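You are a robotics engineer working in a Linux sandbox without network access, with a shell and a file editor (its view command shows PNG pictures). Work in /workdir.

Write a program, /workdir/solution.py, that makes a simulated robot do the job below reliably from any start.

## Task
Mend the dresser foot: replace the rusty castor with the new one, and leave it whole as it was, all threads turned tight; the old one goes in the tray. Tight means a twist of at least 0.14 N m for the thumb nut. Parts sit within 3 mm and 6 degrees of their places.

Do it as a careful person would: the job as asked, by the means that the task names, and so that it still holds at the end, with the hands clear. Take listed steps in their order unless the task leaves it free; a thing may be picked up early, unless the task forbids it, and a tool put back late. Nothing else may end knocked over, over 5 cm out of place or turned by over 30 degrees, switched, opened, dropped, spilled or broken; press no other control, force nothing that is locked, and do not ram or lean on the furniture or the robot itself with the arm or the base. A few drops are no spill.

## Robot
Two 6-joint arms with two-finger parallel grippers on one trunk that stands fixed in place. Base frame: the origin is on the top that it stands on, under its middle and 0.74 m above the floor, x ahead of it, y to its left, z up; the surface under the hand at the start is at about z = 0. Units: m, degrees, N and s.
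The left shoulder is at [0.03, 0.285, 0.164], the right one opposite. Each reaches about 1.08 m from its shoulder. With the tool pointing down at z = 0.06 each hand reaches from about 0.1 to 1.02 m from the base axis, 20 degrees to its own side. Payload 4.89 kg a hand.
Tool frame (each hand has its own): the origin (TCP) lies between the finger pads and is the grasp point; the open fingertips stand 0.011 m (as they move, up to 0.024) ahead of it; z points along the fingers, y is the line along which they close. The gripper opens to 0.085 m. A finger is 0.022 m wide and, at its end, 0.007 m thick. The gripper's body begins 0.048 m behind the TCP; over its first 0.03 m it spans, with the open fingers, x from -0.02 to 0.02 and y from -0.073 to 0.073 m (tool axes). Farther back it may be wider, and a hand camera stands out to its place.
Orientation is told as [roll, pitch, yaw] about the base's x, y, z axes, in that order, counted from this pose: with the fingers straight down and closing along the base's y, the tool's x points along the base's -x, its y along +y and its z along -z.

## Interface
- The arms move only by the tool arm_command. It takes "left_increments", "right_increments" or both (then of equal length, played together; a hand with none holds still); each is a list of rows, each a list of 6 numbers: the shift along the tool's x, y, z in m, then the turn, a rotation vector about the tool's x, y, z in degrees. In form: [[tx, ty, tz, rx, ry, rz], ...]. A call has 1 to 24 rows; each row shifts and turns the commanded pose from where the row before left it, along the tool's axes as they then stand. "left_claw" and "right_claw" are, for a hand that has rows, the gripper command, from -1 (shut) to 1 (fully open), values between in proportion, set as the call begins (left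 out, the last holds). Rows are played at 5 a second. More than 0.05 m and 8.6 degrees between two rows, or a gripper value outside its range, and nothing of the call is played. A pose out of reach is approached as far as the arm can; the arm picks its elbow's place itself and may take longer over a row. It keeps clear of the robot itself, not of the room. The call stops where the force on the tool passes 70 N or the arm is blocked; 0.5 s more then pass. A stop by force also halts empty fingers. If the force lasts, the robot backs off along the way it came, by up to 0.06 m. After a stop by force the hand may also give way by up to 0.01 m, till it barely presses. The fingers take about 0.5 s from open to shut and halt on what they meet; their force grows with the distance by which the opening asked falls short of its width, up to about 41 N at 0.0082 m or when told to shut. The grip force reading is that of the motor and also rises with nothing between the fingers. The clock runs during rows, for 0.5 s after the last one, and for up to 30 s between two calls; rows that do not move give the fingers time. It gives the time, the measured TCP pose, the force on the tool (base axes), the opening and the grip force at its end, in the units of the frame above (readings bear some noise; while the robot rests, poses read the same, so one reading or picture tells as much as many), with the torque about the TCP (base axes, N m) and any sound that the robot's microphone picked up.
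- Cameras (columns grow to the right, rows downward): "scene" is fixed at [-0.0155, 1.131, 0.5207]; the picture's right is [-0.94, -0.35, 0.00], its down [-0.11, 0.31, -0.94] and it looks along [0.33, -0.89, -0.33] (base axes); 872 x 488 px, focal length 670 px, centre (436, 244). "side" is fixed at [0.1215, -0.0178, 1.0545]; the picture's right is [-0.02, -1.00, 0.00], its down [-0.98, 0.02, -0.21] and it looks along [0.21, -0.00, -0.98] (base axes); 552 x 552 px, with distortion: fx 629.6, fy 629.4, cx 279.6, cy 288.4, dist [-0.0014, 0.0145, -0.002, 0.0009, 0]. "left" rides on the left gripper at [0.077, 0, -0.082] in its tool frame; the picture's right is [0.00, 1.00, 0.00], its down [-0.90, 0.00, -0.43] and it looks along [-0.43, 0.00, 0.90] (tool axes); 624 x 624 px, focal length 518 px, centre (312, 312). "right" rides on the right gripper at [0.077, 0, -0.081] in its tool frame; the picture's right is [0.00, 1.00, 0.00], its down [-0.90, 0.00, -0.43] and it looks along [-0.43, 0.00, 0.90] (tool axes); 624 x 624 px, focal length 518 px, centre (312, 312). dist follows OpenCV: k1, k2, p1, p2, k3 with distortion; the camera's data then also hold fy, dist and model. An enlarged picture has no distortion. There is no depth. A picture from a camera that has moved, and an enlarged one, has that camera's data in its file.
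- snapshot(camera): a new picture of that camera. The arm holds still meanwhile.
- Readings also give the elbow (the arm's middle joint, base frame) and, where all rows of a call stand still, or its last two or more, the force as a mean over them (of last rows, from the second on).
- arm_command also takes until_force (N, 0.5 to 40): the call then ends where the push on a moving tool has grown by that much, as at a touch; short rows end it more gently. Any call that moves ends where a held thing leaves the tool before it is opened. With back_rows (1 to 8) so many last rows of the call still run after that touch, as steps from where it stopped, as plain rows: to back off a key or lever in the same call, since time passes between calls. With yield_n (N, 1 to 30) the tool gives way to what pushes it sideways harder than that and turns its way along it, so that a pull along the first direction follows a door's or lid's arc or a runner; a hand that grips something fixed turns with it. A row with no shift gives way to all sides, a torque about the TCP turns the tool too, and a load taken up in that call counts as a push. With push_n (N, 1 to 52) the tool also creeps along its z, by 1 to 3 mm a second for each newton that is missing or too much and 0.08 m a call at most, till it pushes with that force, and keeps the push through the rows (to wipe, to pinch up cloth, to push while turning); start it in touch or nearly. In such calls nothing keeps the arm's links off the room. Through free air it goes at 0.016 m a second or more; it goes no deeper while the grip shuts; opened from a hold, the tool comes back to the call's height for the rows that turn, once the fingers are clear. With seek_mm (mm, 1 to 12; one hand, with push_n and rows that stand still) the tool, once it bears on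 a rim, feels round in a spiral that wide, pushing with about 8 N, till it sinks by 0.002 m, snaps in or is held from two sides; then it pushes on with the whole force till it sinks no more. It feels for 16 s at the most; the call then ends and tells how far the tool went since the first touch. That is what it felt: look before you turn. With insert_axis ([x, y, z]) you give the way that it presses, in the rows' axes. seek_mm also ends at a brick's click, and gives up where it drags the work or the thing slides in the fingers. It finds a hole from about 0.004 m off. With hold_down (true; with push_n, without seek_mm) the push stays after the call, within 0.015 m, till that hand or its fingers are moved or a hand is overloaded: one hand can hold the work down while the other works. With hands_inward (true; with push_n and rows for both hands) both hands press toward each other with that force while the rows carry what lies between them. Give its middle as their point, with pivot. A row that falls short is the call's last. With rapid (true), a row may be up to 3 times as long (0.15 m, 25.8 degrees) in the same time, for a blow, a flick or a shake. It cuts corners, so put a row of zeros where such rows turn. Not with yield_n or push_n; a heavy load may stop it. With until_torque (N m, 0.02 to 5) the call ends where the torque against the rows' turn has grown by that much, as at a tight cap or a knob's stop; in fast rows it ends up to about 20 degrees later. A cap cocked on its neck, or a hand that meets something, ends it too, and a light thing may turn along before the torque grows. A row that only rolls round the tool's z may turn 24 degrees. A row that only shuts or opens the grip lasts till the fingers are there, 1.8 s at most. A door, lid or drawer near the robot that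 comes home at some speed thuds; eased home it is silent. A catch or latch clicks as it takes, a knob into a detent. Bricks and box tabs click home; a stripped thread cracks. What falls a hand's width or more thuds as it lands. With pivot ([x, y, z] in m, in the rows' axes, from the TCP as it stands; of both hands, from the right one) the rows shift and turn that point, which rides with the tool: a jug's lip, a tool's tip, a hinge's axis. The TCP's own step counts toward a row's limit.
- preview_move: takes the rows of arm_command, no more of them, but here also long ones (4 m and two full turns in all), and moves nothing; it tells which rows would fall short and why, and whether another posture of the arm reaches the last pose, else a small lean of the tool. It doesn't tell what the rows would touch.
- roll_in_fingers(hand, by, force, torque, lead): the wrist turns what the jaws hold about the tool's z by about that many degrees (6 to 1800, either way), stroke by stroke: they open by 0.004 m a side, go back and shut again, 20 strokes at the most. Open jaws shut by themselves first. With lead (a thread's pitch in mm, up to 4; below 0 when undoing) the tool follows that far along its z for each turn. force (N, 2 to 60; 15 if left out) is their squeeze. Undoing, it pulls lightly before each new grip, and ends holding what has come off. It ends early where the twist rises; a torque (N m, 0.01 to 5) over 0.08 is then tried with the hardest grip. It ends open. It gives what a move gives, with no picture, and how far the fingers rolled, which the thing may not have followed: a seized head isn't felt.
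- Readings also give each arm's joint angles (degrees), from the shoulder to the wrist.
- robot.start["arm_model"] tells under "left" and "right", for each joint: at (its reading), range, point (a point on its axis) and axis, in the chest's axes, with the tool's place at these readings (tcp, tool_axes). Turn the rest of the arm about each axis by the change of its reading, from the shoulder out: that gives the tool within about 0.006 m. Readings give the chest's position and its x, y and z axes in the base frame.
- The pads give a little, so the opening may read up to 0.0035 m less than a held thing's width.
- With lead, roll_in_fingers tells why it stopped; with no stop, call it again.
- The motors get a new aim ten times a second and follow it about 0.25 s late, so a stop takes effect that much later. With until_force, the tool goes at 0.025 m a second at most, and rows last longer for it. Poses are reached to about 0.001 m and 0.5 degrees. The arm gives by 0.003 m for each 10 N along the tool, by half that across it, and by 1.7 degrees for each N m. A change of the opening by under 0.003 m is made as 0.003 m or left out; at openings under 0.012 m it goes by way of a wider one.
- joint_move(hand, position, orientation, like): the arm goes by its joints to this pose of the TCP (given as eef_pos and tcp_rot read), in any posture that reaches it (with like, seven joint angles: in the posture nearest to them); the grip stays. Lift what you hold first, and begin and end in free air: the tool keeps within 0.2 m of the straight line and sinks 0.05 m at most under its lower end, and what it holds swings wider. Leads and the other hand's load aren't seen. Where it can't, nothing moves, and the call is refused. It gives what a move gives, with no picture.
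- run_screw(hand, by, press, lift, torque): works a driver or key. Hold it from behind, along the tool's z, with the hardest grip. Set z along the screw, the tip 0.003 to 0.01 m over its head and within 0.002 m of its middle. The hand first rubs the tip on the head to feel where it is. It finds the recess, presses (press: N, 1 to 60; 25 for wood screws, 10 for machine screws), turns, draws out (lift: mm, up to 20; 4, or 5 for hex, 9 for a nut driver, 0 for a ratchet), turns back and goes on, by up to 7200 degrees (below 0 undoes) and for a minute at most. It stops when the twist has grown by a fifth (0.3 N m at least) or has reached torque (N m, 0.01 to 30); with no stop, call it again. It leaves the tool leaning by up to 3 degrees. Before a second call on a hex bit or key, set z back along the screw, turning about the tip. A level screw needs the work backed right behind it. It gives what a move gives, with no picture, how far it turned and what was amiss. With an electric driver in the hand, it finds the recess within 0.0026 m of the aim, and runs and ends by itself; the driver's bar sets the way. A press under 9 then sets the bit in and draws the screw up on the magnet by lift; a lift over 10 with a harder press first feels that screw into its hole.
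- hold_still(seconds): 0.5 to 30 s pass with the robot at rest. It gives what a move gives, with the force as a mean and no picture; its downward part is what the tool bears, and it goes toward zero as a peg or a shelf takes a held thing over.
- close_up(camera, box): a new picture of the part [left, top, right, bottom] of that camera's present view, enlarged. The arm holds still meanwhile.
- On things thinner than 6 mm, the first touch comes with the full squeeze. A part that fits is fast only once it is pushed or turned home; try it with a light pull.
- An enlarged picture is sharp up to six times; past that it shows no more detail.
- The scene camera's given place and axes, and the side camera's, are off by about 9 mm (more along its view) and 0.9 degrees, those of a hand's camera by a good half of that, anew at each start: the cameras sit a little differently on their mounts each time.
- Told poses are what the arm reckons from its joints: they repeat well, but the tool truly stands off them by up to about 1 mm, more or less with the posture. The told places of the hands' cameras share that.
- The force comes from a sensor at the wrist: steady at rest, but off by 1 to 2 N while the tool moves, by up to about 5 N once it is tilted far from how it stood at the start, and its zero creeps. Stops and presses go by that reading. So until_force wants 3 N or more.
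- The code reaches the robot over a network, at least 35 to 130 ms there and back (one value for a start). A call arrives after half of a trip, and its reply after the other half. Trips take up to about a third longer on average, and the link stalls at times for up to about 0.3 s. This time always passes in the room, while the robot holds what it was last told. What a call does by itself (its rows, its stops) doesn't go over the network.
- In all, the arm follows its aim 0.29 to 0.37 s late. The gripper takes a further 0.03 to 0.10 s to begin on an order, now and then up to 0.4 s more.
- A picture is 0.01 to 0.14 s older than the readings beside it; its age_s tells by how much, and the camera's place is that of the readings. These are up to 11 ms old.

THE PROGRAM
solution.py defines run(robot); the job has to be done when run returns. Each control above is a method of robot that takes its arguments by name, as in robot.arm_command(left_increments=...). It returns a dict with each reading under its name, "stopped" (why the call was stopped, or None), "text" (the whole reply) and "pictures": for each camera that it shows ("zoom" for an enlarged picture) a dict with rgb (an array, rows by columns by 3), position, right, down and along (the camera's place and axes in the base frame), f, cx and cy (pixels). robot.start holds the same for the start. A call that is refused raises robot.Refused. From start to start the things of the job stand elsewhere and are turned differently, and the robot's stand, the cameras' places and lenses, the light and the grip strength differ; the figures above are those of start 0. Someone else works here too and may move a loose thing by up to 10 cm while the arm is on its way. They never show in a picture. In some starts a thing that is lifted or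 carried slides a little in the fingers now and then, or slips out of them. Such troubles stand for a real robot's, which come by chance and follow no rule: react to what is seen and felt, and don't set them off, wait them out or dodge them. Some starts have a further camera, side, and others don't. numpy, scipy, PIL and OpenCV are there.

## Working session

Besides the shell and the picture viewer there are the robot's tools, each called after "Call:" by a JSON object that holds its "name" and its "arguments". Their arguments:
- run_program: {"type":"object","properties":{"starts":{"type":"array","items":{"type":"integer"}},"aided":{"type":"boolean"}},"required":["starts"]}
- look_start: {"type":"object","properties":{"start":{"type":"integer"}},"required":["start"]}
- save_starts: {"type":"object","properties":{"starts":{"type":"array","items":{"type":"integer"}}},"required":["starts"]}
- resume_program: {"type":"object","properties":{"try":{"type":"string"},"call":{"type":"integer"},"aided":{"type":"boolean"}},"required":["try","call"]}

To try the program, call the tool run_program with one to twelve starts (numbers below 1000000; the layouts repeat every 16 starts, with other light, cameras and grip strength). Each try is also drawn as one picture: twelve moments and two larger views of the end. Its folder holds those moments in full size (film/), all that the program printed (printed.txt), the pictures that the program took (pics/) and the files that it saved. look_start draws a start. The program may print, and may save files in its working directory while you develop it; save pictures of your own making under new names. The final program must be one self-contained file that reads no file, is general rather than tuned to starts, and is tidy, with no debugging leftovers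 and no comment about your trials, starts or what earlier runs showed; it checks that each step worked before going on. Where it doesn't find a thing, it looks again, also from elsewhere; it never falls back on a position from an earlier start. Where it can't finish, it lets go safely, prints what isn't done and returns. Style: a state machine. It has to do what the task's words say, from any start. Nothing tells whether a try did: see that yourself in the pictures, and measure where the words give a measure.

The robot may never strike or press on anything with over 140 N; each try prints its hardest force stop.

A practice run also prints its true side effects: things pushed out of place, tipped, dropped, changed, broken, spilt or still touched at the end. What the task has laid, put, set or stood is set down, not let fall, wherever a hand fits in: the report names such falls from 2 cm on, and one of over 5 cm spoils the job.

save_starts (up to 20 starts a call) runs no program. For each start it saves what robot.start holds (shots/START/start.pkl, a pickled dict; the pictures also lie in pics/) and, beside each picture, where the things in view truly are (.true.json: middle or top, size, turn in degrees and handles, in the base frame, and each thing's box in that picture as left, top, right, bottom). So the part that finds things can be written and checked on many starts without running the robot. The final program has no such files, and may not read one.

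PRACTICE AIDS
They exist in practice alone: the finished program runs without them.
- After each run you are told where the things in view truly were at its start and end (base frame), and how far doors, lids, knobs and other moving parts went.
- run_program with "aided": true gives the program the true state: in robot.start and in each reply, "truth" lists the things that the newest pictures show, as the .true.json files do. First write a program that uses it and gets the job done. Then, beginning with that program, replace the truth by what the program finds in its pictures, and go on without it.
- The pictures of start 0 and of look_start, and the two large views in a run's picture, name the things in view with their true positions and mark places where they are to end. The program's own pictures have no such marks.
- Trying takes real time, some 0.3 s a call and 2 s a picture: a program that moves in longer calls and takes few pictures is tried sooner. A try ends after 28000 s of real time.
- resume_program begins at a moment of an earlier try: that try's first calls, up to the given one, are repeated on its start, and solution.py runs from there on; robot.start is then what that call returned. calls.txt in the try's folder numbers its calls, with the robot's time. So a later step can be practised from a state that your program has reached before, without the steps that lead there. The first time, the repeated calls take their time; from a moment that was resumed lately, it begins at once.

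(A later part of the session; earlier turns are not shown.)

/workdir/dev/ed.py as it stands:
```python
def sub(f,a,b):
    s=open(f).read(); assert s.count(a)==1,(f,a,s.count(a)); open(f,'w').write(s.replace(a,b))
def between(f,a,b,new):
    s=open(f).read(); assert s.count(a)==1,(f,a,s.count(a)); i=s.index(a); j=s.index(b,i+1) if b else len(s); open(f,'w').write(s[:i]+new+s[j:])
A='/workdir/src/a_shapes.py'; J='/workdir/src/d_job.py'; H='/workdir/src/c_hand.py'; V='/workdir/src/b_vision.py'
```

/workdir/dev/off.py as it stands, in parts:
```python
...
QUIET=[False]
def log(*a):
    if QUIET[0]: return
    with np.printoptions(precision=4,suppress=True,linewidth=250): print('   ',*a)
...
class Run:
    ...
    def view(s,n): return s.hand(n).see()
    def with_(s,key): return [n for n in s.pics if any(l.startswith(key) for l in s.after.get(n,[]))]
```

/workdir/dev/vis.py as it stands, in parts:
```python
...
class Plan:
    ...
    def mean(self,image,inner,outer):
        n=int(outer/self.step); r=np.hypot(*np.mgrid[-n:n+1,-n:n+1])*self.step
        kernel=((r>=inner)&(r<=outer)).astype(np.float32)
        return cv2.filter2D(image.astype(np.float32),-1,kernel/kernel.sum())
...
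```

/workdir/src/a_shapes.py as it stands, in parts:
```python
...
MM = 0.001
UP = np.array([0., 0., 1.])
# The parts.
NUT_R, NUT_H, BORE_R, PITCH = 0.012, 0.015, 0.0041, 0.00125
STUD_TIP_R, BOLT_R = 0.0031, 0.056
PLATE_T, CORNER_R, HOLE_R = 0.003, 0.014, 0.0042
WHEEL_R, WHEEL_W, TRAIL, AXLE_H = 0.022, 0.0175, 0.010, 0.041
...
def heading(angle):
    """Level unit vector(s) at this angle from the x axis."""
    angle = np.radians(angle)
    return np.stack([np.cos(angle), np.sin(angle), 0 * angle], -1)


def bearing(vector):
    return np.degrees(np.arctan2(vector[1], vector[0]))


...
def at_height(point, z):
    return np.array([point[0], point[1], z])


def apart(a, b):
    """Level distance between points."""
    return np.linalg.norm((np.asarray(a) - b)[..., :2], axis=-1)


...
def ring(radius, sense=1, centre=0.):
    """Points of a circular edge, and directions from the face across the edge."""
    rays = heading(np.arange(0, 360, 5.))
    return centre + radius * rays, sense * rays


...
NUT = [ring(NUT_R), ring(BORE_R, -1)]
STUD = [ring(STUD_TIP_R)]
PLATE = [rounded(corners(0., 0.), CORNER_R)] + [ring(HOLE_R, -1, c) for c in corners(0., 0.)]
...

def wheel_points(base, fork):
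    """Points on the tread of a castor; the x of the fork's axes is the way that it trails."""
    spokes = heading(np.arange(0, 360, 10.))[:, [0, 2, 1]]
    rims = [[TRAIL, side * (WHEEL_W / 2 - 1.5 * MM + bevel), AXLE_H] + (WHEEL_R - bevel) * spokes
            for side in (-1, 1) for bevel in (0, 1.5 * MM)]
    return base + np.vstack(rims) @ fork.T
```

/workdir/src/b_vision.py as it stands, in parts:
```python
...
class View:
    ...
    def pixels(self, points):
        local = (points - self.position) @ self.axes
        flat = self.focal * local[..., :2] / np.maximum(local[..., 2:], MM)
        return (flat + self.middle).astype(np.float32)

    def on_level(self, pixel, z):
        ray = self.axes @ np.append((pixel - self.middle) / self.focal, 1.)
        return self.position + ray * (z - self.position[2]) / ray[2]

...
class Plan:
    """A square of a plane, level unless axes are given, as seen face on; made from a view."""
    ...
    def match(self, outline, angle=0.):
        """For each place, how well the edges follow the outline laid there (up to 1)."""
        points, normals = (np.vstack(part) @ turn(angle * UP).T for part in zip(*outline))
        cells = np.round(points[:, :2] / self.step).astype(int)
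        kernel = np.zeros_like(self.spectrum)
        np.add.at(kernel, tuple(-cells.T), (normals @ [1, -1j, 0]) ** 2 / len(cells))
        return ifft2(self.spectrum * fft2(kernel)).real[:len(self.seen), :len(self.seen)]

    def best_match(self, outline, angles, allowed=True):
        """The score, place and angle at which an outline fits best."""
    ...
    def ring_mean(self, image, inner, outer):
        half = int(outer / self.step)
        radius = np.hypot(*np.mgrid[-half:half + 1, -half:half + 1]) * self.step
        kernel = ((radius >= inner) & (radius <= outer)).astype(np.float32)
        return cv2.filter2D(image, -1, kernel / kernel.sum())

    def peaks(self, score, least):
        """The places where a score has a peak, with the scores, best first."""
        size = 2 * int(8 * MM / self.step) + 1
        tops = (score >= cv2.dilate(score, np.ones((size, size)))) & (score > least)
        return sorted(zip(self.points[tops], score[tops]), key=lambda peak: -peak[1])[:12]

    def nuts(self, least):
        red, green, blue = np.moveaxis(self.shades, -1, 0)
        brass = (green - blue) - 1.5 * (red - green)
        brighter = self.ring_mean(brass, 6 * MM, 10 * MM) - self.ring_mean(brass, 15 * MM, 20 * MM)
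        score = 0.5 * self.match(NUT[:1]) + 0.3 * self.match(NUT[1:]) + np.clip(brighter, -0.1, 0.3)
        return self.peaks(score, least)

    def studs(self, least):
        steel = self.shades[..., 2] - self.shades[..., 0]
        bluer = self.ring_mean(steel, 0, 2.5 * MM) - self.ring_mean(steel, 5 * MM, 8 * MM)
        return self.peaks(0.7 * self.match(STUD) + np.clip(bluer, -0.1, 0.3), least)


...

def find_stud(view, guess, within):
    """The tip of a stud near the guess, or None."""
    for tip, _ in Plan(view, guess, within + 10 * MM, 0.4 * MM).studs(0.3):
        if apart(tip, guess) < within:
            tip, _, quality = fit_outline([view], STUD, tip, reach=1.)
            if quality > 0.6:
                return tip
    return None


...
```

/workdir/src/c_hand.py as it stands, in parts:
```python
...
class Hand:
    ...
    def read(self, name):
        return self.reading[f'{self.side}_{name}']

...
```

Call:
{"name": "run_program", "arguments": {"starts": [3,4,9,11,0,13], "aided": true}}

```text
start 3: the program ran to its end; ended at 46 s after 198 calls; force stops 0; side effects: none; picture: runs/017_start3/film.png
truly, at the start (base frame, m): dresser foot middle [0.375, -0.1, 0.04], turned -81.0 degrees; new castor middle [0.179, -0.302, 0.014], turned 105.0 degrees; thumb nut middle [0.408, -0.105, 0.06], turned -81.0 degrees; thumb nut middle [0.317, -0.069, 0.06], turned -81.0 degrees; thumb nut middle [0.332, -0.165, 0.06], turned -81.0 degrees; rusty castor middle [0.366, -0.111, 0.054], turned -81.0 degrees; scrap tray top [0.267, 0.15, 0.013], turned -88.0 degrees; dresser foot leaflet middle [0.651, -0.081, 0.133], turned -87.0 degrees; rusty castor wheel middle [0.343, -0.114, 0.09], turned to -0.0 degrees (shut 0.0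, open 360.0); rusty castor fork middle [0.352, -0.113, 0.067], turned to 0.0 degrees (shut 0.0, open 360.0); castor work board middle [0.332, -0.093, 0.005], turned -88.0 degrees; tray middle [0.267, 0.15, 0.023], turned -88.0 degrees
truly, at the end (base frame, m): dresser foot middle [0.375, -0.1, 0.04], turned -81.0 degrees; new castor middle [0.179, -0.302, 0.014], turned 105.0 degrees; thumb nut middle [0.408, -0.105, 0.06], turned -81.0 degrees; thumb nut middle [0.317, -0.069, 0.06], turned -81.0 degrees; thumb nut middle [0.332, -0.165, 0.06], turned -81.0 degrees; rusty castor middle [0.366, -0.111, 0.054], turned -81.0 degrees; scrap tray top [0.267, 0.15, 0.013], turned -88.0 degrees; rusty castor wheel middle [0.343, -0.114, 0.09], turned to -0.0 degrees (shut 0.0, open 360.0); rusty castor fork middle [0.352, -0.113, 0.067], turned to 0.0 degrees (shut 0.0, open 360.0); castor work board middle [0.332, -0.093, 0.005], turned -88.0 degrees; tray middle [0.267, 0.15, 0.023], turned -88.0 degrees; dresser foot leaflet middle [0.651, -0.081, 0.133], turned -87.0 degrees; new castor wheel middle [0.202, -0.296, 0.05], turned to -0.0 degrees (shut 0.0, open 360.0); new castor fork middle [0.193, -0.298, 0.027], turned to -0.0 degrees (shut 0.0, open 360.0)
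truly, parts that move: rusty castor wheel turns from 0 (shut) to 360 (open) degrees: -0 at the start, -0 to -0 on the way, -0 at the end; rusty castor fork turns from 0 (shut) to 360 (open) degrees: 0 at the start, 0 to 0 on the way, 0 at the end; new castor wheel turns from 0 (shut) to 360 (open) degrees: -0 at the start, -0 to -0 on the way, -0 at the end; new castor fork turns from 0 (shut) to 360 (open) degrees: -0 at the start, -0 to -0 on the way, -0 at the end

start 4: the program ran to its end; ended at 45 s after 198 calls; force stops 0; side effects: none; picture: runs/017_start4/film.png
truly, at the start (base frame, m): dresser foot middle [0.405, 0.126, 0.04], turned -80.0 degrees; new castor middle [0.231, -0.137, 0.014], turned -82.0 degrees; thumb nut middle [0.438, 0.122, 0.06], turned -80.0 degrees; thumb nut middle [0.347, 0.155, 0.06], turned -80.0 degrees; thumb nut middle [0.364, 0.06, 0.06], turned -80.0 degrees; rusty castor middle [0.396, 0.115, 0.054], turned -80.0 degrees; scrap tray top [0.269, 0.361, 0.013], turned -85.0 degrees; dresser foot leaflet middle [0.67, 0.083, 0.133], turned -90.0 degrees; rusty castor wheel middle [0.373, 0.111, 0.09], turned to -0.0 degrees (shut 0.0, open 360.0); rusty castor fork middle [0.382, 0.112, 0.067], turned to 0.0 degrees (shut 0.0, open 360.0); castor work board middle [0.345, 0.122, 0.005], turned -85.0 degrees; tray middle [0.269, 0.361, 0.023], turned -85.0 degrees; new castor wheel middle [0.207, -0.141, 0.05], turned to 0.0 degrees (shut 0.0, open 360.0)
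truly, at the end (base frame, m): dresser foot middle [0.405, 0.126, 0.04], turned -80.0 degrees; new castor middle [0.231, -0.137, 0.014], turned -82.0 degrees; thumb nut middle [0.438, 0.122, 0.06], turned -80.0 degrees; thumb nut middle [0.347, 0.155, 0.06], turned -80.0 degrees; thumb nut middle [0.364, 0.06, 0.06], turned -80.0 degrees; rusty castor middle [0.396, 0.115, 0.054], turned -80.0 degrees; scrap tray top [0.269, 0.361, 0.013], turned -85.0 degrees; rusty castor wheel middle [0.373, 0.111, 0.09], turned to -0.0 degrees (shut 0.0, open 360.0); rusty castor fork middle [0.382, 0.112, 0.067], turned to 0.0 degrees (shut 0.0, open 360.0); castor work board middle [0.345, 0.122, 0.005], turned -85.0 degrees; tray middle [0.269, 0.361, 0.023], turned -85.0 degrees; dresser foot leaflet middle [0.67, 0.083, 0.133], turned -90.0 degrees; new castor wheel middle [0.207, -0.141, 0.05], turned to 0.0 degrees (shut 0.0, open 360.0); new castor fork middle [0.216, -0.139, 0.027], turned to -0.0 degrees (shut 0.0, open 360.0)
truly, parts that move: rusty castor wheel turns from 0 (shut) to 360 (open) degrees: -0 at the start, -0 to -0 on the way, -0 at the end; rusty castor fork turns from 0 (shut) to 360 (open) degrees: 0 at the start, 0 to 0 on the way, 0 at the end; new castor wheel turns from 0 (shut) to 360 (open) degrees: 0 at the start, 0 to 0 on the way, 0 at the end; new castor fork turns from 0 (shut) to 360 (open) degrees: -0 at the start, -0 to -0 on the way, -0 at the end

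start 9: the program ran to its end; ended at 42 s after 198 calls; force stops 0; side effects: none; picture: runs/017_start9/film.png
truly, at the start (base frame, m): dresser foot middle [0.31, 0.047, 0.04], turned -100.0 degrees; new castor middle [0.208, -0.206, 0.014], turned 139.0 degrees; thumb nut middle [0.34, 0.032, 0.06], turned -100.0 degrees; thumb nut middle [0.265, 0.095, 0.06], turned -100.0 degrees; thumb nut middle [0.249, -0.001, 0.06], turned -100.0 degrees; rusty castor middle [0.298, 0.04, 0.054], turned -100.0 degrees; scrap tray top [0.313, 0.303, 0.013], turned -92.0 degrees; dresser foot leaflet middle [0.659, 0.031, 0.133], turned -90.0 degrees; tray middle [0.313, 0.303, 0.023], turned -92.0 degrees; rusty castor wheel middle [0.275, 0.044, 0.09], turned to -0.0 degrees (shut 0.0, open 360.0); rusty castor fork middle [0.284, 0.042, 0.067], turned to 0.0 degrees (shut 0.0, open 360.0); new castor wheel middle [0.223, -0.188, 0.05], turned to 0.0 degrees (shut 0.0, open 360.0); castor work board middle [0.359, 0.057, 0.005], turned -92.0 degrees
truly, at the end (base frame, m): dresser foot middle [0.31, 0.047, 0.04], turned -100.0 degrees; new castor middle [0.208, -0.206, 0.014], turned 139.0 degrees; thumb nut middle [0.34, 0.032, 0.06], turned -100.0 degrees; thumb nut middle [0.265, 0.095, 0.06], turned -100.0 degrees; thumb nut middle [0.249, -0.001, 0.06], turned -100.0 degrees; rusty castor middle [0.298, 0.04, 0.054], turned -100.0 degrees; scrap tray top [0.313, 0.303, 0.013], turned -92.0 degrees; rusty castor wheel middle [0.275, 0.044, 0.09], turned to -0.0 degrees (shut 0.0, open 360.0); rusty castor fork middle [0.284, 0.042, 0.067], turned to 0.0 degrees (shut 0.0, open 360.0); castor work board middle [0.359, 0.057, 0.005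], turned -92.0 degrees; tray middle [0.313, 0.303, 0.023], turned -92.0 degrees; new castor wheel middle [0.223, -0.188, 0.05], turned to 0.0 degrees (shut 0.0, open 360.0); new castor fork middle [0.217, -0.195, 0.027], turned to 0.0 degrees (shut 0.0, open 360.0); dresser foot leaflet middle [0.659, 0.031, 0.133], turned -90.0 degrees
truly, parts that move: rusty castor wheel turns from 0 (shut) to 360 (open) degrees: -0 at the start, -0 to -0 on the way, -0 at the end; rusty castor fork turns from 0 (shut) to 360 (open) degrees: 0 at the start, 0 to 0 on the way, 0 at the end; new castor wheel turns from 0 (shut) to 360 (open) degrees: 0 at the start, 0 to 0 on the way, 0 at the end; new castor fork turns from 0 (shut) to 360 (open) degrees: 0 at the start, 0 to 0 on the way, 0 at the end

start 11: the program ran to its end; ended at 40 s after 198 calls; force stops 0; side effects: none; picture: runs/017_start11/film.png
truly, at the start (base frame, m): dresser foot middle [0.314, 0.075, 0.04], turned -101.0 degrees; new castor middle [0.199, -0.195, 0.014], turned 119.0 degrees; thumb nut middle [0.344, 0.061, 0.06], turned -101.0 degrees; thumb nut middle [0.271, 0.124, 0.06], turned -101.0 degrees; thumb nut middle [0.253, 0.029, 0.06], turned -101.0 degrees; rusty castor middle [0.303, 0.068, 0.054], turned -101.0 degrees; scrap tray top [0.254, 0.332, 0.013], turned -91.0 degrees; dresser foot leaflet middle [0.637, 0.189, 0.133], turned -89.0 degrees; tray middle [0.254, 0.332, 0.023], turned -91.0 degrees
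truly, at the end (base frame, m): dresser foot middle [0.314, 0.075, 0.04], turned -101.0 degrees; new castor middle [0.199, -0.195, 0.014], turned 119.0 degrees; thumb nut middle [0.344, 0.061, 0.06], turned -101.0 degrees; thumb nut middle [0.271, 0.124, 0.06], turned -101.0 degrees; thumb nut middle [0.253, 0.029, 0.06], turned -101.0 degrees; rusty castor middle [0.303, 0.068, 0.054], turned -101.0 degrees; scrap tray top [0.254, 0.332, 0.013], turned -91.0 degrees; rusty castor wheel middle [0.279, 0.073, 0.09], turned to -0.0 degrees (shut 0.0, open 360.0); rusty castor fork middle [0.288, 0.071, 0.067], turned to 0.0 degrees (shut 0.0, open 360.0); castor work board middle [0.304, 0.086, 0.005], turned -91.0 degrees; tray middle [0.254, 0.332, 0.023], turned -91.0 degrees; dresser foot leaflet middle [0.637, 0.189, 0.133], turned -89.0 degrees; new castor wheel middle [0.22, -0.183, 0.05], turned to -0.0 degrees (shut 0.0, open 360.0); new castor fork middle [0.212, -0.187, 0.027], turned to 0.0 degrees (shut 0.0, open 360.0)
truly, parts that move: rusty castor wheel turns from 0 (shut) to 360 (open) degrees: -0 at the start, -0 to -0 on the way, -0 at the end; rusty castor fork turns from 0 (shut) to 360 (open) degrees: 0 at the start, 0 to 0 on the way, 0 at the end; new castor wheel turns from 0 (shut) to 360 (open) degrees: -0 at the start, -0 to -0 on the way, -0 at the end; new castor fork turns from 0 (shut) to 360 (open) degrees: 0 at the start, 0 to 0 on the way, 0 at the end

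start 0: the program ran to its end; ended at 42 s after 198 calls; force stops 0; side effects: none; picture: runs/017_start0/film.png
truly, at the start (base frame, m): dresser foot middle [0.359, 0.004, 0.04], turned -68.0 degrees; new castor middle [0.213, -0.276, 0.014], turned -32.0 degrees; thumb nut middle [0.392, 0.008, 0.06], turned -68.0 degrees; thumb nut middle [0.296, 0.022, 0.06], turned -68.0 degrees; thumb nut middle [0.332, -0.068, 0.06], turned -68.0 degrees; rusty castor middle [0.353, -0.008, 0.054], turned -68.0 degrees; scrap tray top [0.274, 0.241, 0.013], turned -88.0 degrees; dresser foot leaflet middle [0.652, -0.135, 0.133], turned -87.0 degrees; rusty castor wheel middle [0.331, -0.017, 0.09], turned to -0.0 degrees (shut 0.0, open 360.0); rusty castor fork middle [0.339, -0.013, 0.067], turned to 0.0 degrees (shut 0.0, open 360.0); new castor wheel middle [0.2, -0.296, 0.05], turned to 0.0 degrees (shut 0.0, open 360.0); new castor fork middle [0.205, -0.288, 0.027], turned to -0.0 degrees (shut 0.0, open 360.0); castor work board middle [0.337, -0.002, 0.005], turned -88.0 degrees; tray middle [0.274, 0.241, 0.023], turned -88.0 degrees
truly, at the end (base frame, m): dresser foot middle [0.359, 0.004, 0.04], turned -68.0 degrees; new castor middle [0.213, -0.276, 0.014], turned -32.0 degrees; thumb nut middle [0.392, 0.008, 0.06], turned -68.0 degrees; thumb nut middle [0.296, 0.022, 0.06], turned -68.0 degrees; thumb nut middle [0.332, -0.068, 0.06], turned -68.0 degrees; rusty castor middle [0.353, -0.008, 0.054], turned -68.0 degrees; scrap tray top [0.274, 0.241, 0.013], turned -88.0 degrees; rusty castor wheel middle [0.331, -0.017, 0.09], turned to -0.0 degrees (shut 0.0, open 360.0); rusty castor fork middle [0.339, -0.013, 0.067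], turned to 0.0 degrees (shut 0.0, open 360.0); castor work board middle [0.337, -0.002, 0.005], turned -88.0 degrees; tray middle [0.274, 0.241, 0.023], turned -88.0 degrees; dresser foot leaflet middle [0.652, -0.135, 0.133], turned -87.0 degrees; new castor fork middle [0.205, -0.288, 0.027], turned to -0.0 degrees (shut 0.0, open 360.0); new castor wheel middle [0.2, -0.296, 0.05], turned to 0.0 degrees (shut 0.0, open 360.0)
truly, parts that move: rusty castor wheel turns from 0 (shut) to 360 (open) degrees: -0 at the start, -0 to -0 on the way, -0 at the end; rusty castor fork turns from 0 (shut) to 360 (open) degrees: 0 at the start, 0 to 0 on the way, 0 at the end; new castor wheel turns from 0 (shut) to 360 (open) degrees: 0 at the start, 0 to 0 on the way, 0 at the end; new castor fork turns from 0 (shut) to 360 (open) degrees: -0 at the start, -0 to -0 on the way, -0 at the end

start 13: the program ran to its end; ended at 52 s after 198 calls; force stops 0; side effects: none; picture: runs/017_start13/film.png
truly, at the start (base frame, m): dresser foot middle [0.395, 0.033, 0.04], turned -96.0 degrees; new castor middle [0.208, -0.185, 0.014], turned 70.0 degrees; thumb nut middle [0.426, 0.021, 0.06], turned -96.0 degrees; thumb nut middle [0.347, 0.078, 0.06], turned -96.0 degrees; thumb nut middle [0.337, -0.019, 0.06], turned -96.0 degrees; rusty castor middle [0.384, 0.026, 0.054], turned -96.0 degrees; scrap tray top [0.309, 0.285, 0.013], turned -91.0 degrees; dresser foot leaflet middle [0.655, 0.044, 0.133], turned -90.0 degrees; rusty castor wheel middle [0.36, 0.028, 0.09], turned to -0.0 degrees (shut 0.0, open 360.0); rusty castor fork middle [0.369, 0.027, 0.067], turned to 0.0 degrees (shut 0.0, open 360.0); new castor wheel middle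 [0.23, -0.193, 0.05], turned to -0.0 degrees (shut 0.0, open 360.0); castor work board middle [0.359, 0.039, 0.005], turned -91.0 degrees; new castor fork middle [0.222, -0.19, 0.027], turned to -0.0 degrees (shut 0.0, open 360.0); tray middle [0.309, 0.285, 0.023], turned -91.0 degrees
truly, at the end (base frame, m): dresser foot middle [0.395, 0.033, 0.04], turned -96.0 degrees; new castor middle [0.208, -0.185, 0.014], turned 70.0 degrees; thumb nut middle [0.426, 0.021, 0.06], turned -96.0 degrees; thumb nut middle [0.347, 0.078, 0.06], turned -96.0 degrees; thumb nut middle [0.337, -0.019, 0.06], turned -96.0 degrees; rusty castor middle [0.384, 0.026, 0.054], turned -96.0 degrees; scrap tray top [0.309, 0.285, 0.013], turned -91.0 degrees; rusty castor wheel middle [0.36, 0.028, 0.09], turned to -0.0 degrees (shut 0.0, open 360.0); rusty castor fork middle [0.369, 0.027, 0.067], turned to 0.0 degrees (shut 0.0, open 360.0); castor work board middle [0.359, 0.039, 0.005], turned -91.0 degrees; dresser foot leaflet middle [0.655, 0.044, 0.133], turned -90.0 degrees; tray middle [0.309, 0.285, 0.023], turned -91.0 degrees; new castor wheel middle [0.23, -0.193, 0.05], turned to -0.0 degrees (shut 0.0, open 360.0); new castor fork middle [0.222, -0.19, 0.027], turned to -0.0 degrees (shut 0.0, open 360.0)
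truly, parts that move: rusty castor wheel turns from 0 (shut) to 360 (open) degrees: -0 at the start, -0 to -0 on the way, -0 at the end; rusty castor fork turns from 0 (shut) to 360 (open) degrees: 0 at the start, 0 to 0 on the way, 0 at the end; new castor wheel turns from 0 (shut) to 360 (open) degrees: -0 at the start, -0 to -0 on the way, -0 at the end; new castor fork turns from 0 (shut) to 360 (open) degrees: -0 at the start, -0 to -0 on the way, -0 at the end
```

```bash
cd /workdir && echo "yaw -240..120 step 20"; for s in 3 4 9 11 0 13; do echo == $s; grep REACH runs/017_start$s/log.txt; done; grep "preview" runs/017_start9/log.txt | sed -n '20,24p;60,62p' | cut -c1-330
```

```text
yaw -240..120 step 20
== 3
REACH 2 [ 0.382  -0.1721] 50.0 .########.#########
REACH 2 [ 0.382  -0.1721] 62.0 .###.###....#######
REACH 2 [ 0.382  -0.1721] 75.0 .##..##.....#######
REACH 0 [ 0.4274 -0.1517] 50.0 .########..########
REACH 0 [ 0.4274 -0.1517] 62.0 .###.###....#######
REACH 0 [ 0.4274 -0.1517] 75.0 .###.##.....#######
REACH 1 [ 0.3728 -0.0511] 50.0 ..#################
REACH 1 [ 0.3728 -0.0511] 62.0 ..##.##############
REACH 1 [ 0.3728 -0.0511] 75.0 ..#..##############
== 4
REACH 2 [0.4134 0.0539] 50.0 ..#################
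REACH 2 [0.4134 0.0539] 62.0 ..##.##############
REACH 2 [0.4134 0.0539] 75.0 ..##.##############
REACH 0 [0.4583 0.0753] 50.0 ..#################
REACH 0 [0.4583 0.0753] 62.0 ..###.#############
REACH 0 [0.4583 0.0753] 75.0 ..##..#############
REACH 1 [0.4015 0.1748] 50.0 ...###############.
REACH 1 [0.4015 0.1748] 62.0 ...##.############.
REACH 1 [0.4015 0.1748] 75.0 ......############.
== 9
REACH 2 [ 0.2931 -0.0238] 50.0 .##################
REACH 2 [ 0.2931 -0.0238] 62.0 .##################
REACH 2 [ 0.2931 -0.0238] 75.0 ..#..#############.
REACH 0 [ 0.3426 -0.0193] 50.0 ..#################
REACH 0 [ 0.3426 -0.0193] 62.0 ..##.##############
REACH 0 [ 0.3426 -0.0193] 75.0 ..#..#############.
REACH 1 [0.324  0.0937] 50.0 ..###############..
REACH 1 [0.324  0.0937] 62.0 ...#.############..
REACH 1 [0.324  0.0937] 75.0 .....############..
== 11
REACH 2 [0.2973 0.0054] 50.0 .##################
REACH 2 [0.2973 0.0054] 62.0 .###.#############.
REACH 2 [0.2973 0.0054] 75.0 ..#..############..
REACH 0 [0.3468 0.0095] 50.0 ..#################
REACH 0 [0.3468 0.0095] 62.0 ..##.##############
REACH 0 [0.3468 0.0095] 75.0 ..#..#############.
REACH 1 [0.3292 0.1226] 50.0 ...##############..
REACH 1 [0.3292 0.1226] 62.0 ...#.############..
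REACH 1 [0.3292 0.1226] 75.0 .....############..
== 0
REACH 2 [ 0.3829 -0.0642] 50.0 ..#################
REACH 2 [ 0.3829 -0.0642] 62.0 ..##.##############
REACH 2 [ 0.3829 -0.0642] 75.0 ..##.##############
REACH 0 [ 0.4226 -0.0343] 50.0 ..#################
REACH 0 [ 0.4226 -0.0343] 62.0 ..##.##############
REACH 0 [ 0.4226 -0.0343] 75.0 ..##.##############
REACH 1 [0.3472 0.0518] 50.0 ..#################
REACH 1 [0.3472 0.0518] 62.0 ..##.#############.
REACH 1 [0.3472 0.0518] 75.0 ..#..############..
== 13
REACH 2 [ 0.3835 -0.0366] 50.0 ..#################
REACH 2 [ 0.3835 -0.0366] 62.0 ..##.##############
REACH 2 [ 0.3835 -0.0366] 75.0 ..##.##############
REACH 0 [ 0.4325 -0.0283] 50.0 ..#################
REACH 0 [ 0.4325 -0.0283] 62.0 ..##.##############
REACH 0 [ 0.4325 -0.0283] 75.0 ..##.##############
REACH 1 [0.4052 0.0829] 50.0 ..#################
REACH 1 [0.4052 0.0829] 62.0 ..##.##############
REACH 1 [0.4052 0.0829] 75.0 ...#.#############.
#39 preview_move every row is in reach
#40 preview_move every row is in reach
#41 preview_move every row is in reach
#42 preview_move every row is in reach
#43 preview_move every row is in reach
#79 preview_move every row is in reach
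#80 preview_move every row is in reach
#81 preview_move every row is in reach
```

```bash
cd /workdir
cat > /tmp/t2.py <<'E'
exec(open('/workdir/dev/off.py').read())
QUIET[0]=True
def blobs(plan):
    red, green, blue = np.moveaxis(plan.shades, -1, 0)
    brass = (green - blue) - 1.5 * (red - green)
    sc=(plan.ring_mean(brass,0,9*MM)-plan.ring_mean(brass,17*MM,22*MM))*plan.seen
    return plan.peaks(sc,0.03)
for d in sorted(glob.glob('/workdir/runs/01[56]_start*')):
    r=Run(d.split('/')[-1]); T=[];F=[]
    for n in r.with_('FOOT')[:10]:
        if n not in r.truth: continue
        v=r.view(n); c=v.on_level(v.middle,0.062)
        b=blobs(Plan(v,c,0.16,1.5*MM))
        px=[v.pixels(np.array(t[1])) for t in r.truth[n] if t[0]=='nut']
        for p in px: T.append(max([s for q,s in b if np.linalg.norm(v.pixels(q)-p)<22],default=0))
        F.append(max([s for q,s in b if all(np.linalg.norm(v.pixels(q)-p)>32 for p in px)],default=0))
    print(d[-11:],'true min %.2f med %.2f'%(min(T),np.median(T)),'false max %.2f med %.2f'%(max(F),np.median(F)))
E
time python3 /tmp/t2.py
```

```text
/015_start0 true min 0.00 med 0.32 false max 0.46 med 0.43
/015_start1 true min 0.27 med 0.32 false max 0.32 med 0.31
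015_start11 true min 0.27 med 0.32 false max 0.33 med 0.31
015_start12 true min 0.29 med 0.34 false max 0.43 med 0.32
015_start13 true min 0.26 med 0.32 false max 0.38 med 0.34
015_start15 true min 0.27 med 0.31 false max 0.40 med 0.36
015_start19 true min 0.27 med 0.31 false max 0.38 med 0.36
/015_start2 true min 0.28 med 0.33 false max 0.33 med 0.32
/015_start4 true min 0.31 med 0.34 false max 0.34 med 0.34
/015_start6 true min 0.28 med 0.33 false max 0.34 med 0.33
/015_start8 true min 0.28 med 0.33 false max 0.50 med 0.48
/015_start9 true min 0.28 med 0.32 false max 0.32 med 0.31
016_start11 true min 0.22 med 0.33 false max 0.39 med 0.33
016_start13 true min 0.27 med 0.32 false max 0.38 med 0.38
016_start14 true min 0.00 med 0.32 false max 0.40 med 0.39
016_start15 true min 0.29 med 0.31 false max 0.40 med 0.37
016_start17 true min 0.26 med 0.33 false max 0.50 med 0.33
/016_start3 true min 0.31 med 0.33 false max 0.46 med 0.41
/016_start4 true min 0.31 med 0.34 false max 0.49 med 0.34
/016_start5 true min 0.00 med 0.31 false max 0.47 med 0.45
/016_start7 true min 0.27 med 0.33 false max 0.43 med 0.40
/016_start8 true min 0.31 med 0.33 false max 0.51 med 0.49
real	0m14.032s
user	0m12.903s
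sys	0m1.162s
```

```bash
cd /workdir && cat > /tmp/t2.py <<'E'
exec(open('/workdir/dev/off.py').read())
QUIET[0]=True
def blobs(plan):
    red, green, blue = np.moveaxis(plan.shades, -1, 0)
    y = (green - blue) - 0.8*(red - green)
    y = np.maximum(y-np.median(y[plan.seen]),0)
    sc=(plan.ring_mean(y,0,9*MM)-plan.ring_mean(y,17*MM,22*MM))*plan.seen
    return plan.peaks(sc,0.03)
for d in sorted(glob.glob('/workdir/runs/01[56]_start*')):
    r=Run(d.split('/')[-1]); T=[];F=[]
    for n in r.with_('FOOT')[:10]:
        if n not in r.truth: continue
        v=r.view(n); c=v.on_level(v.middle,0.062)
        b=blobs(Plan(v,c,0.16,1.5*MM))
        px=[v.pixels(np.array(t[1])) for t in r.truth[n] if t[0]=='nut']
        for p in px: T.append(max([s for q,s in b if np.linalg.norm(v.pixels(q)-p)<22],default=0))
        F.append(max([s for q,s in b if all(np.linalg.norm(v.pixels(q)-p)>32 for p in px)],default=0))
    print(d[-11:],'true min %.2f %.2f med %.2f'%(*sorted(T)[:2],np.median(T)),'false max %.2f med %.2f'%(max(F),np.median(F)))
E
time python3 /tmp/t2.py
```

```text
/015_start0 true min 0.28 0.28 med 0.30 false max 0.09 med 0.08
/015_start1 true min 0.28 0.28 med 0.29 false max 0.09 med 0.06
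015_start11 true min 0.28 0.28 med 0.29 false max 0.10 med 0.07
015_start12 true min 0.29 0.29 med 0.30 false max 0.09 med 0.07
015_start13 true min 0.27 0.27 med 0.27 false max 0.09 med 0.08
015_start15 true min 0.27 0.27 med 0.28 false max 0.12 med 0.11
015_start19 true min 0.26 0.26 med 0.27 false max 0.09 med 0.09
/015_start2 true min 0.29 0.29 med 0.29 false max 0.09 med 0.08
/015_start4 true min 0.29 0.29 med 0.30 false max 0.09 med 0.07
/015_start6 true min 0.28 0.28 med 0.30 false max 0.08 med 0.08
/015_start8 true min 0.28 0.29 med 0.31 false max 0.10 med 0.08
/015_start9 true min 0.28 0.28 med 0.29 false max 0.08 med 0.06
016_start11 true min 0.24 0.27 med 0.29 false max 0.10 med 0.08
016_start13 true min 0.26 0.26 med 0.28 false max 0.10 med 0.07
016_start14 true min 0.00 0.28 med 0.29 false max 0.09 med 0.07
016_start15 true min 0.27 0.27 med 0.28 false max 0.12 med 0.11
016_start17 true min 0.26 0.28 med 0.30 false max 0.09 med 0.07
/016_start3 true min 0.28 0.28 med 0.30 false max 0.09 med 0.09
/016_start4 true min 0.29 0.29 med 0.30 false max 0.13 med 0.09
/016_start5 true min 0.00 0.27 med 0.27 false max 0.09 med 0.08
/016_start7 true min 0.28 0.28 med 0.30 false max 0.09 med 0.06
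/016_start8 true min 0.28 0.29 med 0.31 false max 0.11 med 0.09
real	0m13.996s
user	0m13.104s
sys	0m1.088s
```

```bash
cd /workdir && cp -r src /tmp/src_016 && python3 - <<'E'
import sys; sys.path.insert(0,'/workdir/dev')
from ed import *
sub(A,"""NUT_R, NUT_H, BORE_R, PITCH = 0.012, 0.015, 0.0041, 0.00125
""","""NUT_R, NUT_H, BORE_R, PITCH = 0.012, 0.015, 0.0041, 0.00125
KNURL_H, COLLAR_R = 0.009, 0.0075       # a nut is a knurled disc with a collar under it
""")
sub(A,"""def wheel_points(base, fork):""",'''def knurl_height(axis):
    """How high the middle of a nut's knurl is over its floor; axis points to its top face."""
    return np.interp(axis[2], [-1, 0, 1], [KNURL_H / 2, NUT_R, NUT_H - KNURL_H / 2])


def nut_sketch(axis, ray):
    """The outline of a nut as it shows along a ray, on the level through its knurl's middle."""
    cell, half = 0.4 * MM, 60
    circle = ring(1.)[0] @ Rotation.align_vectors([axis], [UP])[0].as_matrix().T

    def disc(radius, along):
        points = radius * circle + along * axis
        flat = points - np.outer(points[:, 2] / ray[2], ray)
        return np.round(flat[:, 1::-1] / cell + half).astype(np.int32)

    parts = [(COLLAR_R, -KNURL_H / 2, KNURL_H / 2 - NUT_H), (NUT_R, KNURL_H / 2, -KNURL_H / 2)]
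    if axis @ ray < 0:
        parts = [(radius, back, front) for radius, front, back in parts[::-1]]
    patches = []
    for radius, back, front in parts[::-1]:
        patches += [np.vstack([disc(radius, back), disc(radius, front)]), disc(radius, front)]
    canvas = np.zeros((2 * half + 1,) * 2, np.float32)
    for shade, patch in enumerate(patches + [disc(BORE_R, parts[0][2])]):
        cv2.fillConvexPoly(canvas, cv2.convexHull(patch), shade + 1.)
    slope = np.dstack(np.gradient(cv2.GaussianBlur(canvas, (0, 0), 1.)))
    cells = np.argwhere(canvas > cv2.erode(canvas, None))
    return [(np.c_[cells - half, 0 * cells[:, 0]] * cell, heading(bearing(slope[tuple(cells.T)].T)))]


def wheel_points(base, fork):''')
sub(V,"""    def studs(self, least):""",'''    def brass(self):
        """The places of nut-sized patches of yellow, with their scores, best first."""
        red, green, blue = np.moveaxis(self.shades, -1, 0)
        yellow = (green - blue) - 0.8 * (red - green)
        yellow = np.maximum(yellow - np.median(yellow[self.seen]), 0.) * self.seen
        return self.peaks(self.ring_mean(yellow, 0, 9 * MM) - self.ring_mean(yellow, 17 * MM, 22 * MM), 0.17)

    def studs(self, least):''')
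sub(V,"""def find_stud(view, guess, within):""",'''def find_fallen_nut(views, floor):
    """The knurl's middle and the axis of a nut lying anyhow near a point of its floor, or None.

    The first view is from above; the others, from aslant, tell its top from its underside.
    """
    poses = []
    for axis in [UP, -UP, *heading(np.arange(0, 360, 7.5))]:
        guess = floor + knurl_height(axis) * UP
        plans = [Plan(view, guess, 35 * MM, 0.5 * MM) for view in views]
        scores = [plan.match(nut_sketch(axis, guess - view.position)) for plan, view in zip(plans, views)]
        score = np.mean([scores[0], *(cv2.dilate(aslant, np.ones((9, 9))) for aslant in scores[1:])], 0)
        cell = np.unravel_index((score * (apart(plans[0].points, guess) < 8 * MM)).argmax(), score.shape)
        poses.append((score[cell], plans[0].points[cell], axis))
    score, middle, axis = max(poses, key=lambda pose: pose[0])
    log('FALLEN', round(score, 2), middle, axis.round(2), np.round([poses[0][0], poses[1][0], max(p[0] for p in poses[2:])], 2))  # dev
    return (middle, axis) if score > 0.3 else None


def find_stud(view, guess, within):''')
E
cat > /tmp/t3.py <<'E'
exec(open('/workdir/dev/off.py').read())
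import time
ims=[]
for axis in (UP,-UP,heading(30.),heading(180.)):
  for ray in (-UP,-UP+0.5*heading(0.)):
    im=np.zeros((200,200,3),np.uint8); p,n=nut_sketch(axis,ray)[0]
    for a,b in zip(p,n): cv2.line(im,tuple((a[1::-1]*4000+100).astype(int).tolist()),tuple(((a+b*0.0007)[1::-1]*4000+100).astype(int).tolist()),(255,255,255))
    ims.append(im)
cv2.imwrite('/tmp/m1.png',np.hstack(ims))
r=Run('016_start3')
for n in (245,248,251,254):
    t=time.time(); find_fallen_nut([r.view(n)],np.array([0.359,-0.171,0.049])); print(time.time()-t)
find_fallen_nut([r.view(248),r.view(245)],np.array([0.359,-0.171,0.049]))
for t in r.truth[245]:
    if t[0]=='nut' and t[3]==0: find_fallen_nut([r.view(245)],at_height(t[1],0.049)); find_fallen_nut([r.view(245),r.view(248)],at_height(t[1],0.049))
r=Run('016_start11')
for n in (677,680,684,698,718):
    if n not in r.truth: continue
    for t in r.truth[n]:
        if t[0]=='nut' and t[3]>170: print(n,t); find_fallen_nut([r.view(n)],at_height(t[1],0.049))
E
python3 /tmp/t3.py
```

```text
    FALLEN 0.3 [ 0.3645 -0.1725  0.061 ] [0.26 0.97 0.  ] [0.26 0.23 0.3 ]
0.34163737297058105
    FALLEN 0.37 [ 0.3625 -0.1725  0.061 ] [0.13 0.99 0.  ] [0.36 0.28 0.37]
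0.43182873725891113
    FALLEN 0.38 [ 0.363  -0.1725  0.061 ] [0.13 0.99 0.  ] [0.34 0.28 0.38]
0.48490118980407715
    FALLEN 0.35 [ 0.3595 -0.1725  0.0595] [0. 0. 1.] [0.35 0.31 0.34]
0.3365821838378906
    FALLEN 0.31 [ 0.3635 -0.173   0.061 ] [0.26 0.97 0.  ] [0.3  0.25 0.31]
    FALLEN 0.55 [ 0.4235 -0.1515  0.0595] [0. 0. 1.] [0.55 0.26 0.23]
    FALLEN 0.55 [ 0.4235 -0.1515  0.0595] [0. 0. 1.] [0.55 0.28 0.22]
    FALLEN 0.73 [ 0.371  -0.0515  0.0595] [0. 0. 1.] [0.73 0.42 0.28]
    FALLEN 0.72 [ 0.371  -0.0515  0.0595] [0. 0. 1.] [0.72 0.41 0.29]
677 ('nut', [0.301, 0.008, 0.057], 154.0, 180)
    FALLEN 0.51 [0.3005 0.005  0.0595] [0. 0. 1.] [0.51 0.48 0.37]
684 ('nut', [0.301, 0.008, 0.057], 154.0, 180)
    FALLEN 0.61 [0.3015 0.0075 0.0595] [0. 0. 1.] [0.61 0.49 0.25]
698 ('nut', [0.301, 0.005, 0.057], 155.0, 180)
    FALLEN 0.38 [0.301  0.0055 0.0595] [0. 0. 1.] [0.38 0.36 0.31]
718 ('nut', [0.301, 0.006, 0.057], 154.0, 180)
    FALLEN 0.35 [0.3015 0.0075 0.0595] [0. 0. 1.] [0.35 0.34 0.29]
```

View /tmp/m1.png

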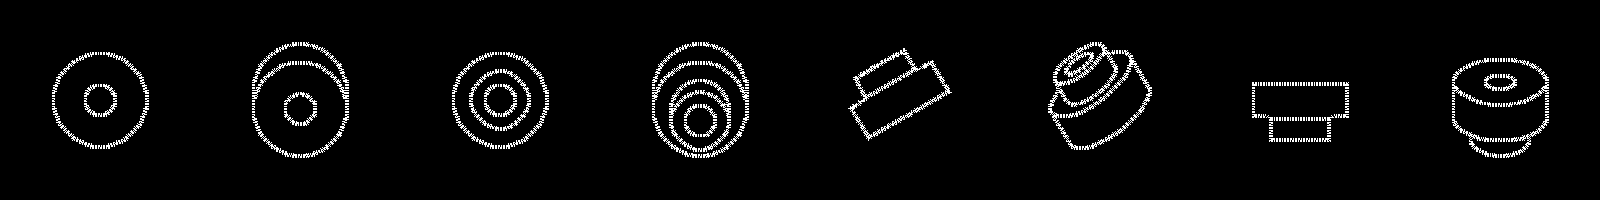

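```bash
cd /workdir && cat > /tmp/t4.py <<'E'
exec(open('/workdir/dev/off.py').read())
def ym(v,c):
    p=Plan(v,c,0.025,0.25*MM); red, green, blue = np.moveaxis(p.shades, -1, 0)
    y=(green - blue) - 0.8*(red - green)
    return np.vstack([np.clip((np.exp(p.shades)-8)*1.3,0,255).astype(np.uint8)[...,::-1],cv2.cvtColor(np.clip(y*400+30,0,255).astype(np.uint8),cv2.COLOR_GRAY2BGR)])
r=Run('016_start3'); a=[ym(r.view(n),np.array([0.359,-0.172,0.061])) for n in (245,248,251,254)]
a+=[ym(r.view(245),np.array(t[1])+[0,0,.003]) for t in r.truth[245] if t[0]=='nut' and t[3]==0]
r=Run('016_start11'); b=[]
for n in (677,680,684,698,712,718):
    t=[t for t in r.truth[n] if t[0]=='nut' and t[3]>170][0]; b.append(ym(r.view(n),np.array(t[1])+[0,0,.0075]))
cv2.imwrite('/tmp/m1.png',np.vstack([np.hstack(a),np.hstack(b)]))
E
python3 /tmp/t4.py
```

```text
Traceback (most recent call last):
  File "/tmp/t4.py", line 10, in <module>
    t=[t for t in r.truth[n] if t[0]=='nut' and t[3]>170][0]; b.append(ym(r.view(n),np.array(t[1])+[0,0,.0075]))
                  ~~~~~~~^^^
KeyError: 680
```

View /tmp/m1.png

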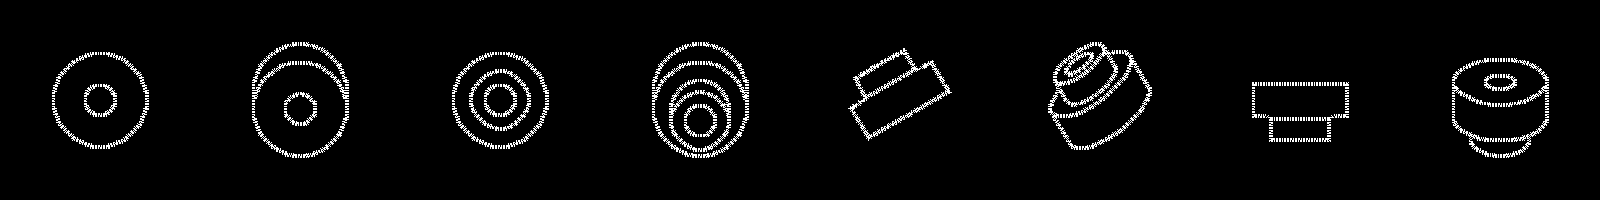

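```bash
cd /workdir && sed -i 's/(677,680,684,698,712,718)/(677,681,684,698,712,718)/' /tmp/t4.py && python3 /tmp/t4.py
```

```text
(no output)
```

View /tmp/m1.png

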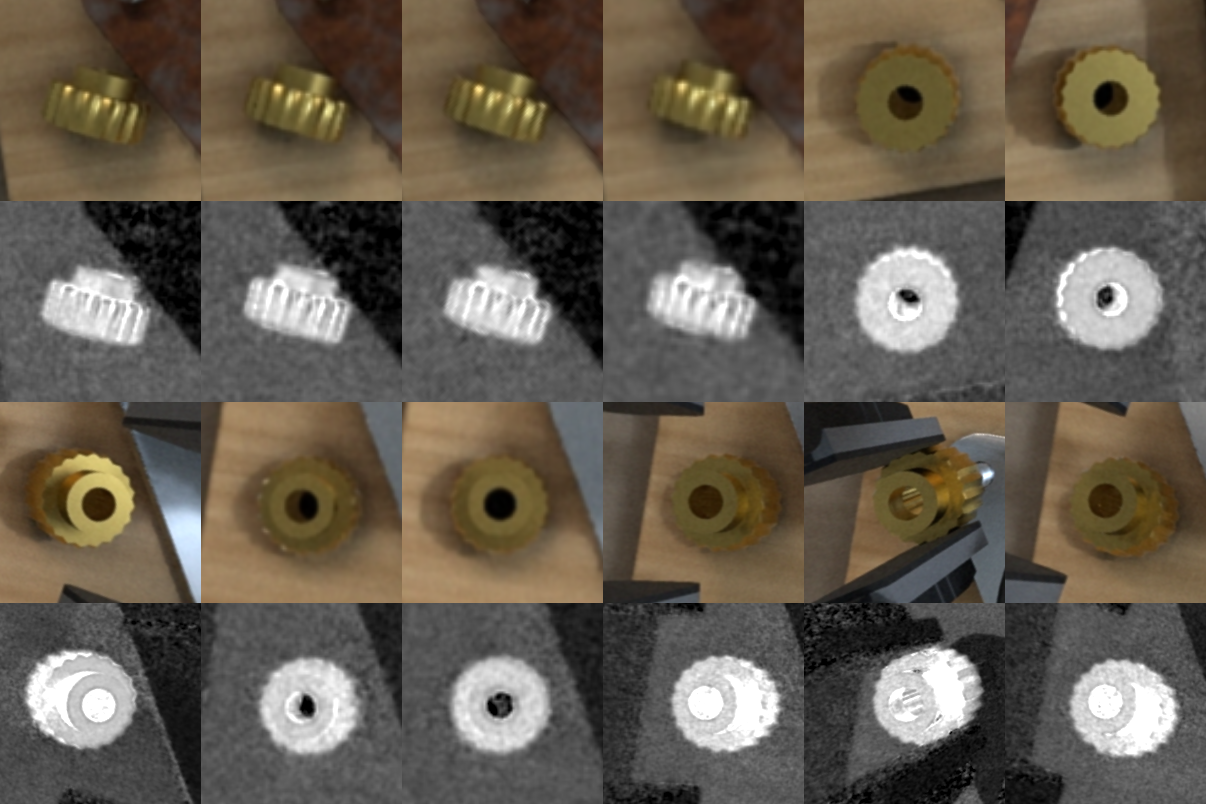

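```bash
cd /workdir && python3 - <<'E'
import sys; sys.path.insert(0,'/workdir/dev')
from ed import *
between(A,"def knurl_height(axis):","def wheel_points(base, fork):","")
sub(A,"""STUD = [ring(STUD_TIP_R)]""","""COLLAR = [ring(COLLAR_R)]
STUD = [ring(STUD_TIP_R)]""")
between(V,"    def brass(self):","    def studs(self, least):",'''    def yellowness(self):
        return self.shades @ np.float32([-0.8, 1.8, -1.]) * self.seen

    def brass(self):
        """The places of nut-sized patches of yellow, with their scores, best first."""
        yellow = self.yellowness()
        yellow = np.maximum(yellow - np.median(yellow[self.seen]), 0.)
        return self.peaks(self.ring_mean(yellow, 0, 9 * MM) - self.ring_mean(yellow, 17 * MM, 22 * MM), 0.17)

''')
between(V,"def find_fallen_nut(views, floor):","def find_stud(view, guess, within):",'''def find_fallen_nut(view, guess):
    """The knurl's middle and the axis (to the top face) of a nut seen from above, or None.

    A nut that lies flat is given as upright, whichever face is up.
    """
    plan = Plan(view, guess, 35 * MM, 0.5 * MM)
    yellow = plan.yellowness()
    votes = np.clip((yellow - np.percentile(yellow, 96) + 0.17) / 0.08, -1, 1)
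    offsets = (plan.points - guess)[40:-40, 40:-40]
    shapes = [(UP, (apart(offsets, 0.) > BORE_R) & (apart(offsets, 0.) < NUT_R))]
    for axis in heading(np.arange(0, 360, 5.)):
        depth, aside = KNURL_H / 2 - offsets @ axis, abs(offsets @ np.cross(UP, axis))
        shapes.append((axis, (depth > 0) & (depth < NUT_H) & (aside < np.where(depth < KNURL_H, NUT_R, COLLAR_R))))
    poses = []
    for axis, shape in shapes:
        score = cv2.filter2D(votes, -1, shape.astype(np.float32)) * (apart(plan.points, guess) < 10 * MM)
        cell = np.unravel_index(score.argmax(), score.shape)
        poses.append((score[cell], score[cell] / shape.sum(), plan.points[cell], axis))
    _, share, middle, axis = max(poses, key=lambda pose: pose[0])
    log('FALLEN', round(share, 2), middle, axis.round(2), round(poses[0][0]), round(max(p[0] for p in poses[1:])))  # dev
    return (middle, axis) if share > 0.6 else None


def shows_collar(view, top):
    """Whether the flat-lying nut with this top is upside down."""
    plan = Plan(view, top, 16 * MM, 0.4 * MM)
    score = plan.best_match(COLLAR, [0.], apart(plan.points, top) < 5 * MM)[0]
    log('COLLAR', round(score, 2))  # dev
    return score > 0.2


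''')
E
cat > /tmp/t3.py <<'E'
exec(open('/workdir/dev/off.py').read())
import time
r=Run('016_start3')
for n in (245,248,251,254):
    t=time.time(); find_fallen_nut(r.view(n),np.array([0.359,-0.171,0.061]))
print(time.time()-t)
for t in r.truth[245]:
    if t[0]=='nut' and t[3]==0: find_fallen_nut(r.view(245),at_height(t[1],0.061)); find_fallen_nut(r.view(248),at_height(t[1],0.061))
find_fallen_nut(r.view(248),np.array([0.359,-0.25,0.061]))
def col(v,top):
    plan = Plan(v, top, 16 * MM, 0.4 * MM); return plan.best_match(COLLAR, [0.], apart(plan.points, top) < 5 * MM)[0]
res={}
for d in ['016_start11']+[x.split('/')[-1] for x in sorted(glob.glob('/workdir/runs/015_start*'))]:
    r=Run(d)
    for n in sorted(r.truth):
        if n not in r.pics or r.state[n] is None: continue
        v=None
        for t in r.truth[n]:
            if t[0]!='nut': continue
            top=np.array(t[1])+[0,0,0.0075]; v=v or r.view(n); ray=top-v.position; sl=np.degrees(np.arccos(-ray[2]/np.linalg.norm(ray))); dist=np.linalg.norm(ray)
            kind='hover' if apart(r.state[n][0],top)<0.005 and dist>0.12 else 'above' if sl<12 and dist<0.3 else 'slant' if 20<sl<32 and dist<0.26 else None
            if kind: res.setdefault((kind,t[3]>170),[]).append(col(v,top))
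for k,x in sorted(res.items()): print(k,len(x),np.percentile(x,[0,5,50,95,100]).round(2))
E
python3 /tmp/t3.py
```

```text
    FALLEN 0.99 [ 0.3625 -0.173   0.061 ] [ 0.97 -0.26  0.  ] 817 1211
    FALLEN 0.99 [ 0.362 -0.173  0.061] [ 0.97 -0.26  0.  ] 777 1210
    FALLEN 0.99 [ 0.362  -0.1735  0.061 ] [ 0.97 -0.26  0.  ] 767 1209
    FALLEN 0.98 [ 0.361 -0.173  0.061] [ 0.97 -0.26  0.  ] 852 1203
0.2036609649658203
    FALLEN 1.0 [ 0.423 -0.151  0.061] [0. 0. 1.] 1578 1081
    FALLEN 1.0 [ 0.423  -0.1515  0.061 ] [0. 0. 1.] 1577 1027
    FALLEN 1.0 [ 0.371 -0.052  0.061] [0. 0. 1.] 1577 1072
    FALLEN 1.0 [ 0.371  -0.0515  0.061 ] [0. 0. 1.] 1577 1178
    FALLEN 1.0 [ 0.3495 -0.253   0.061 ] [0. 0. 1.] 1576 1226
('above', False) 426 [0.17 0.24 0.29 0.35 0.38]
('above', True) 4 [0.38 0.39 0.4  0.41 0.42]
('hover', False) 242 [0.19 0.23 0.27 0.33 0.41]
('hover', True) 161 [0.39 0.41 0.46 0.52 0.55]
('slant', False) 368 [0.   0.   0.2  0.32 0.36]
('slant', True) 6 [0.   0.   0.44 0.51 0.54]
```

```bash
cd /workdir && python3 - <<'E'
s=open('/tmp/t3.py').read()
i=s.index("r=Run('016_start3')"); j=s.index('res={}')
s=s[:i]+'''def col(v,top):
    plan = Plan(v, top, 16 * MM, 0.4 * MM)
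    b=plan.match(NUT[1:])*(apart(plan.points, top) < 6 * MM)
    return plan.match(COLLAR).flat[b.argmax()] if b.max()>0.3 else np.nan
'''+s[j:].replace("np.percentile(x,","np.isnan(x).sum(),np.nanpercentile(x,")
open('/tmp/t3.py','w').write(s)
E
python3 /tmp/t3.py
```

```text
('above', False) 426 12 [-0.05 -0.02 -0.    0.02  0.05]
('above', True) 4 0 [0.28 0.29 0.33 0.37 0.37]
('hover', False) 242 0 [-0.05 -0.03 -0.    0.03  0.07]
('hover', True) 161 0 [0.13 0.2  0.31 0.39 0.52]
('slant', False) 368 154 [-0.06 -0.02 -0.    0.02  0.04]
('slant', True) 6 2 [0.32 0.33 0.36 0.51 0.54]
```

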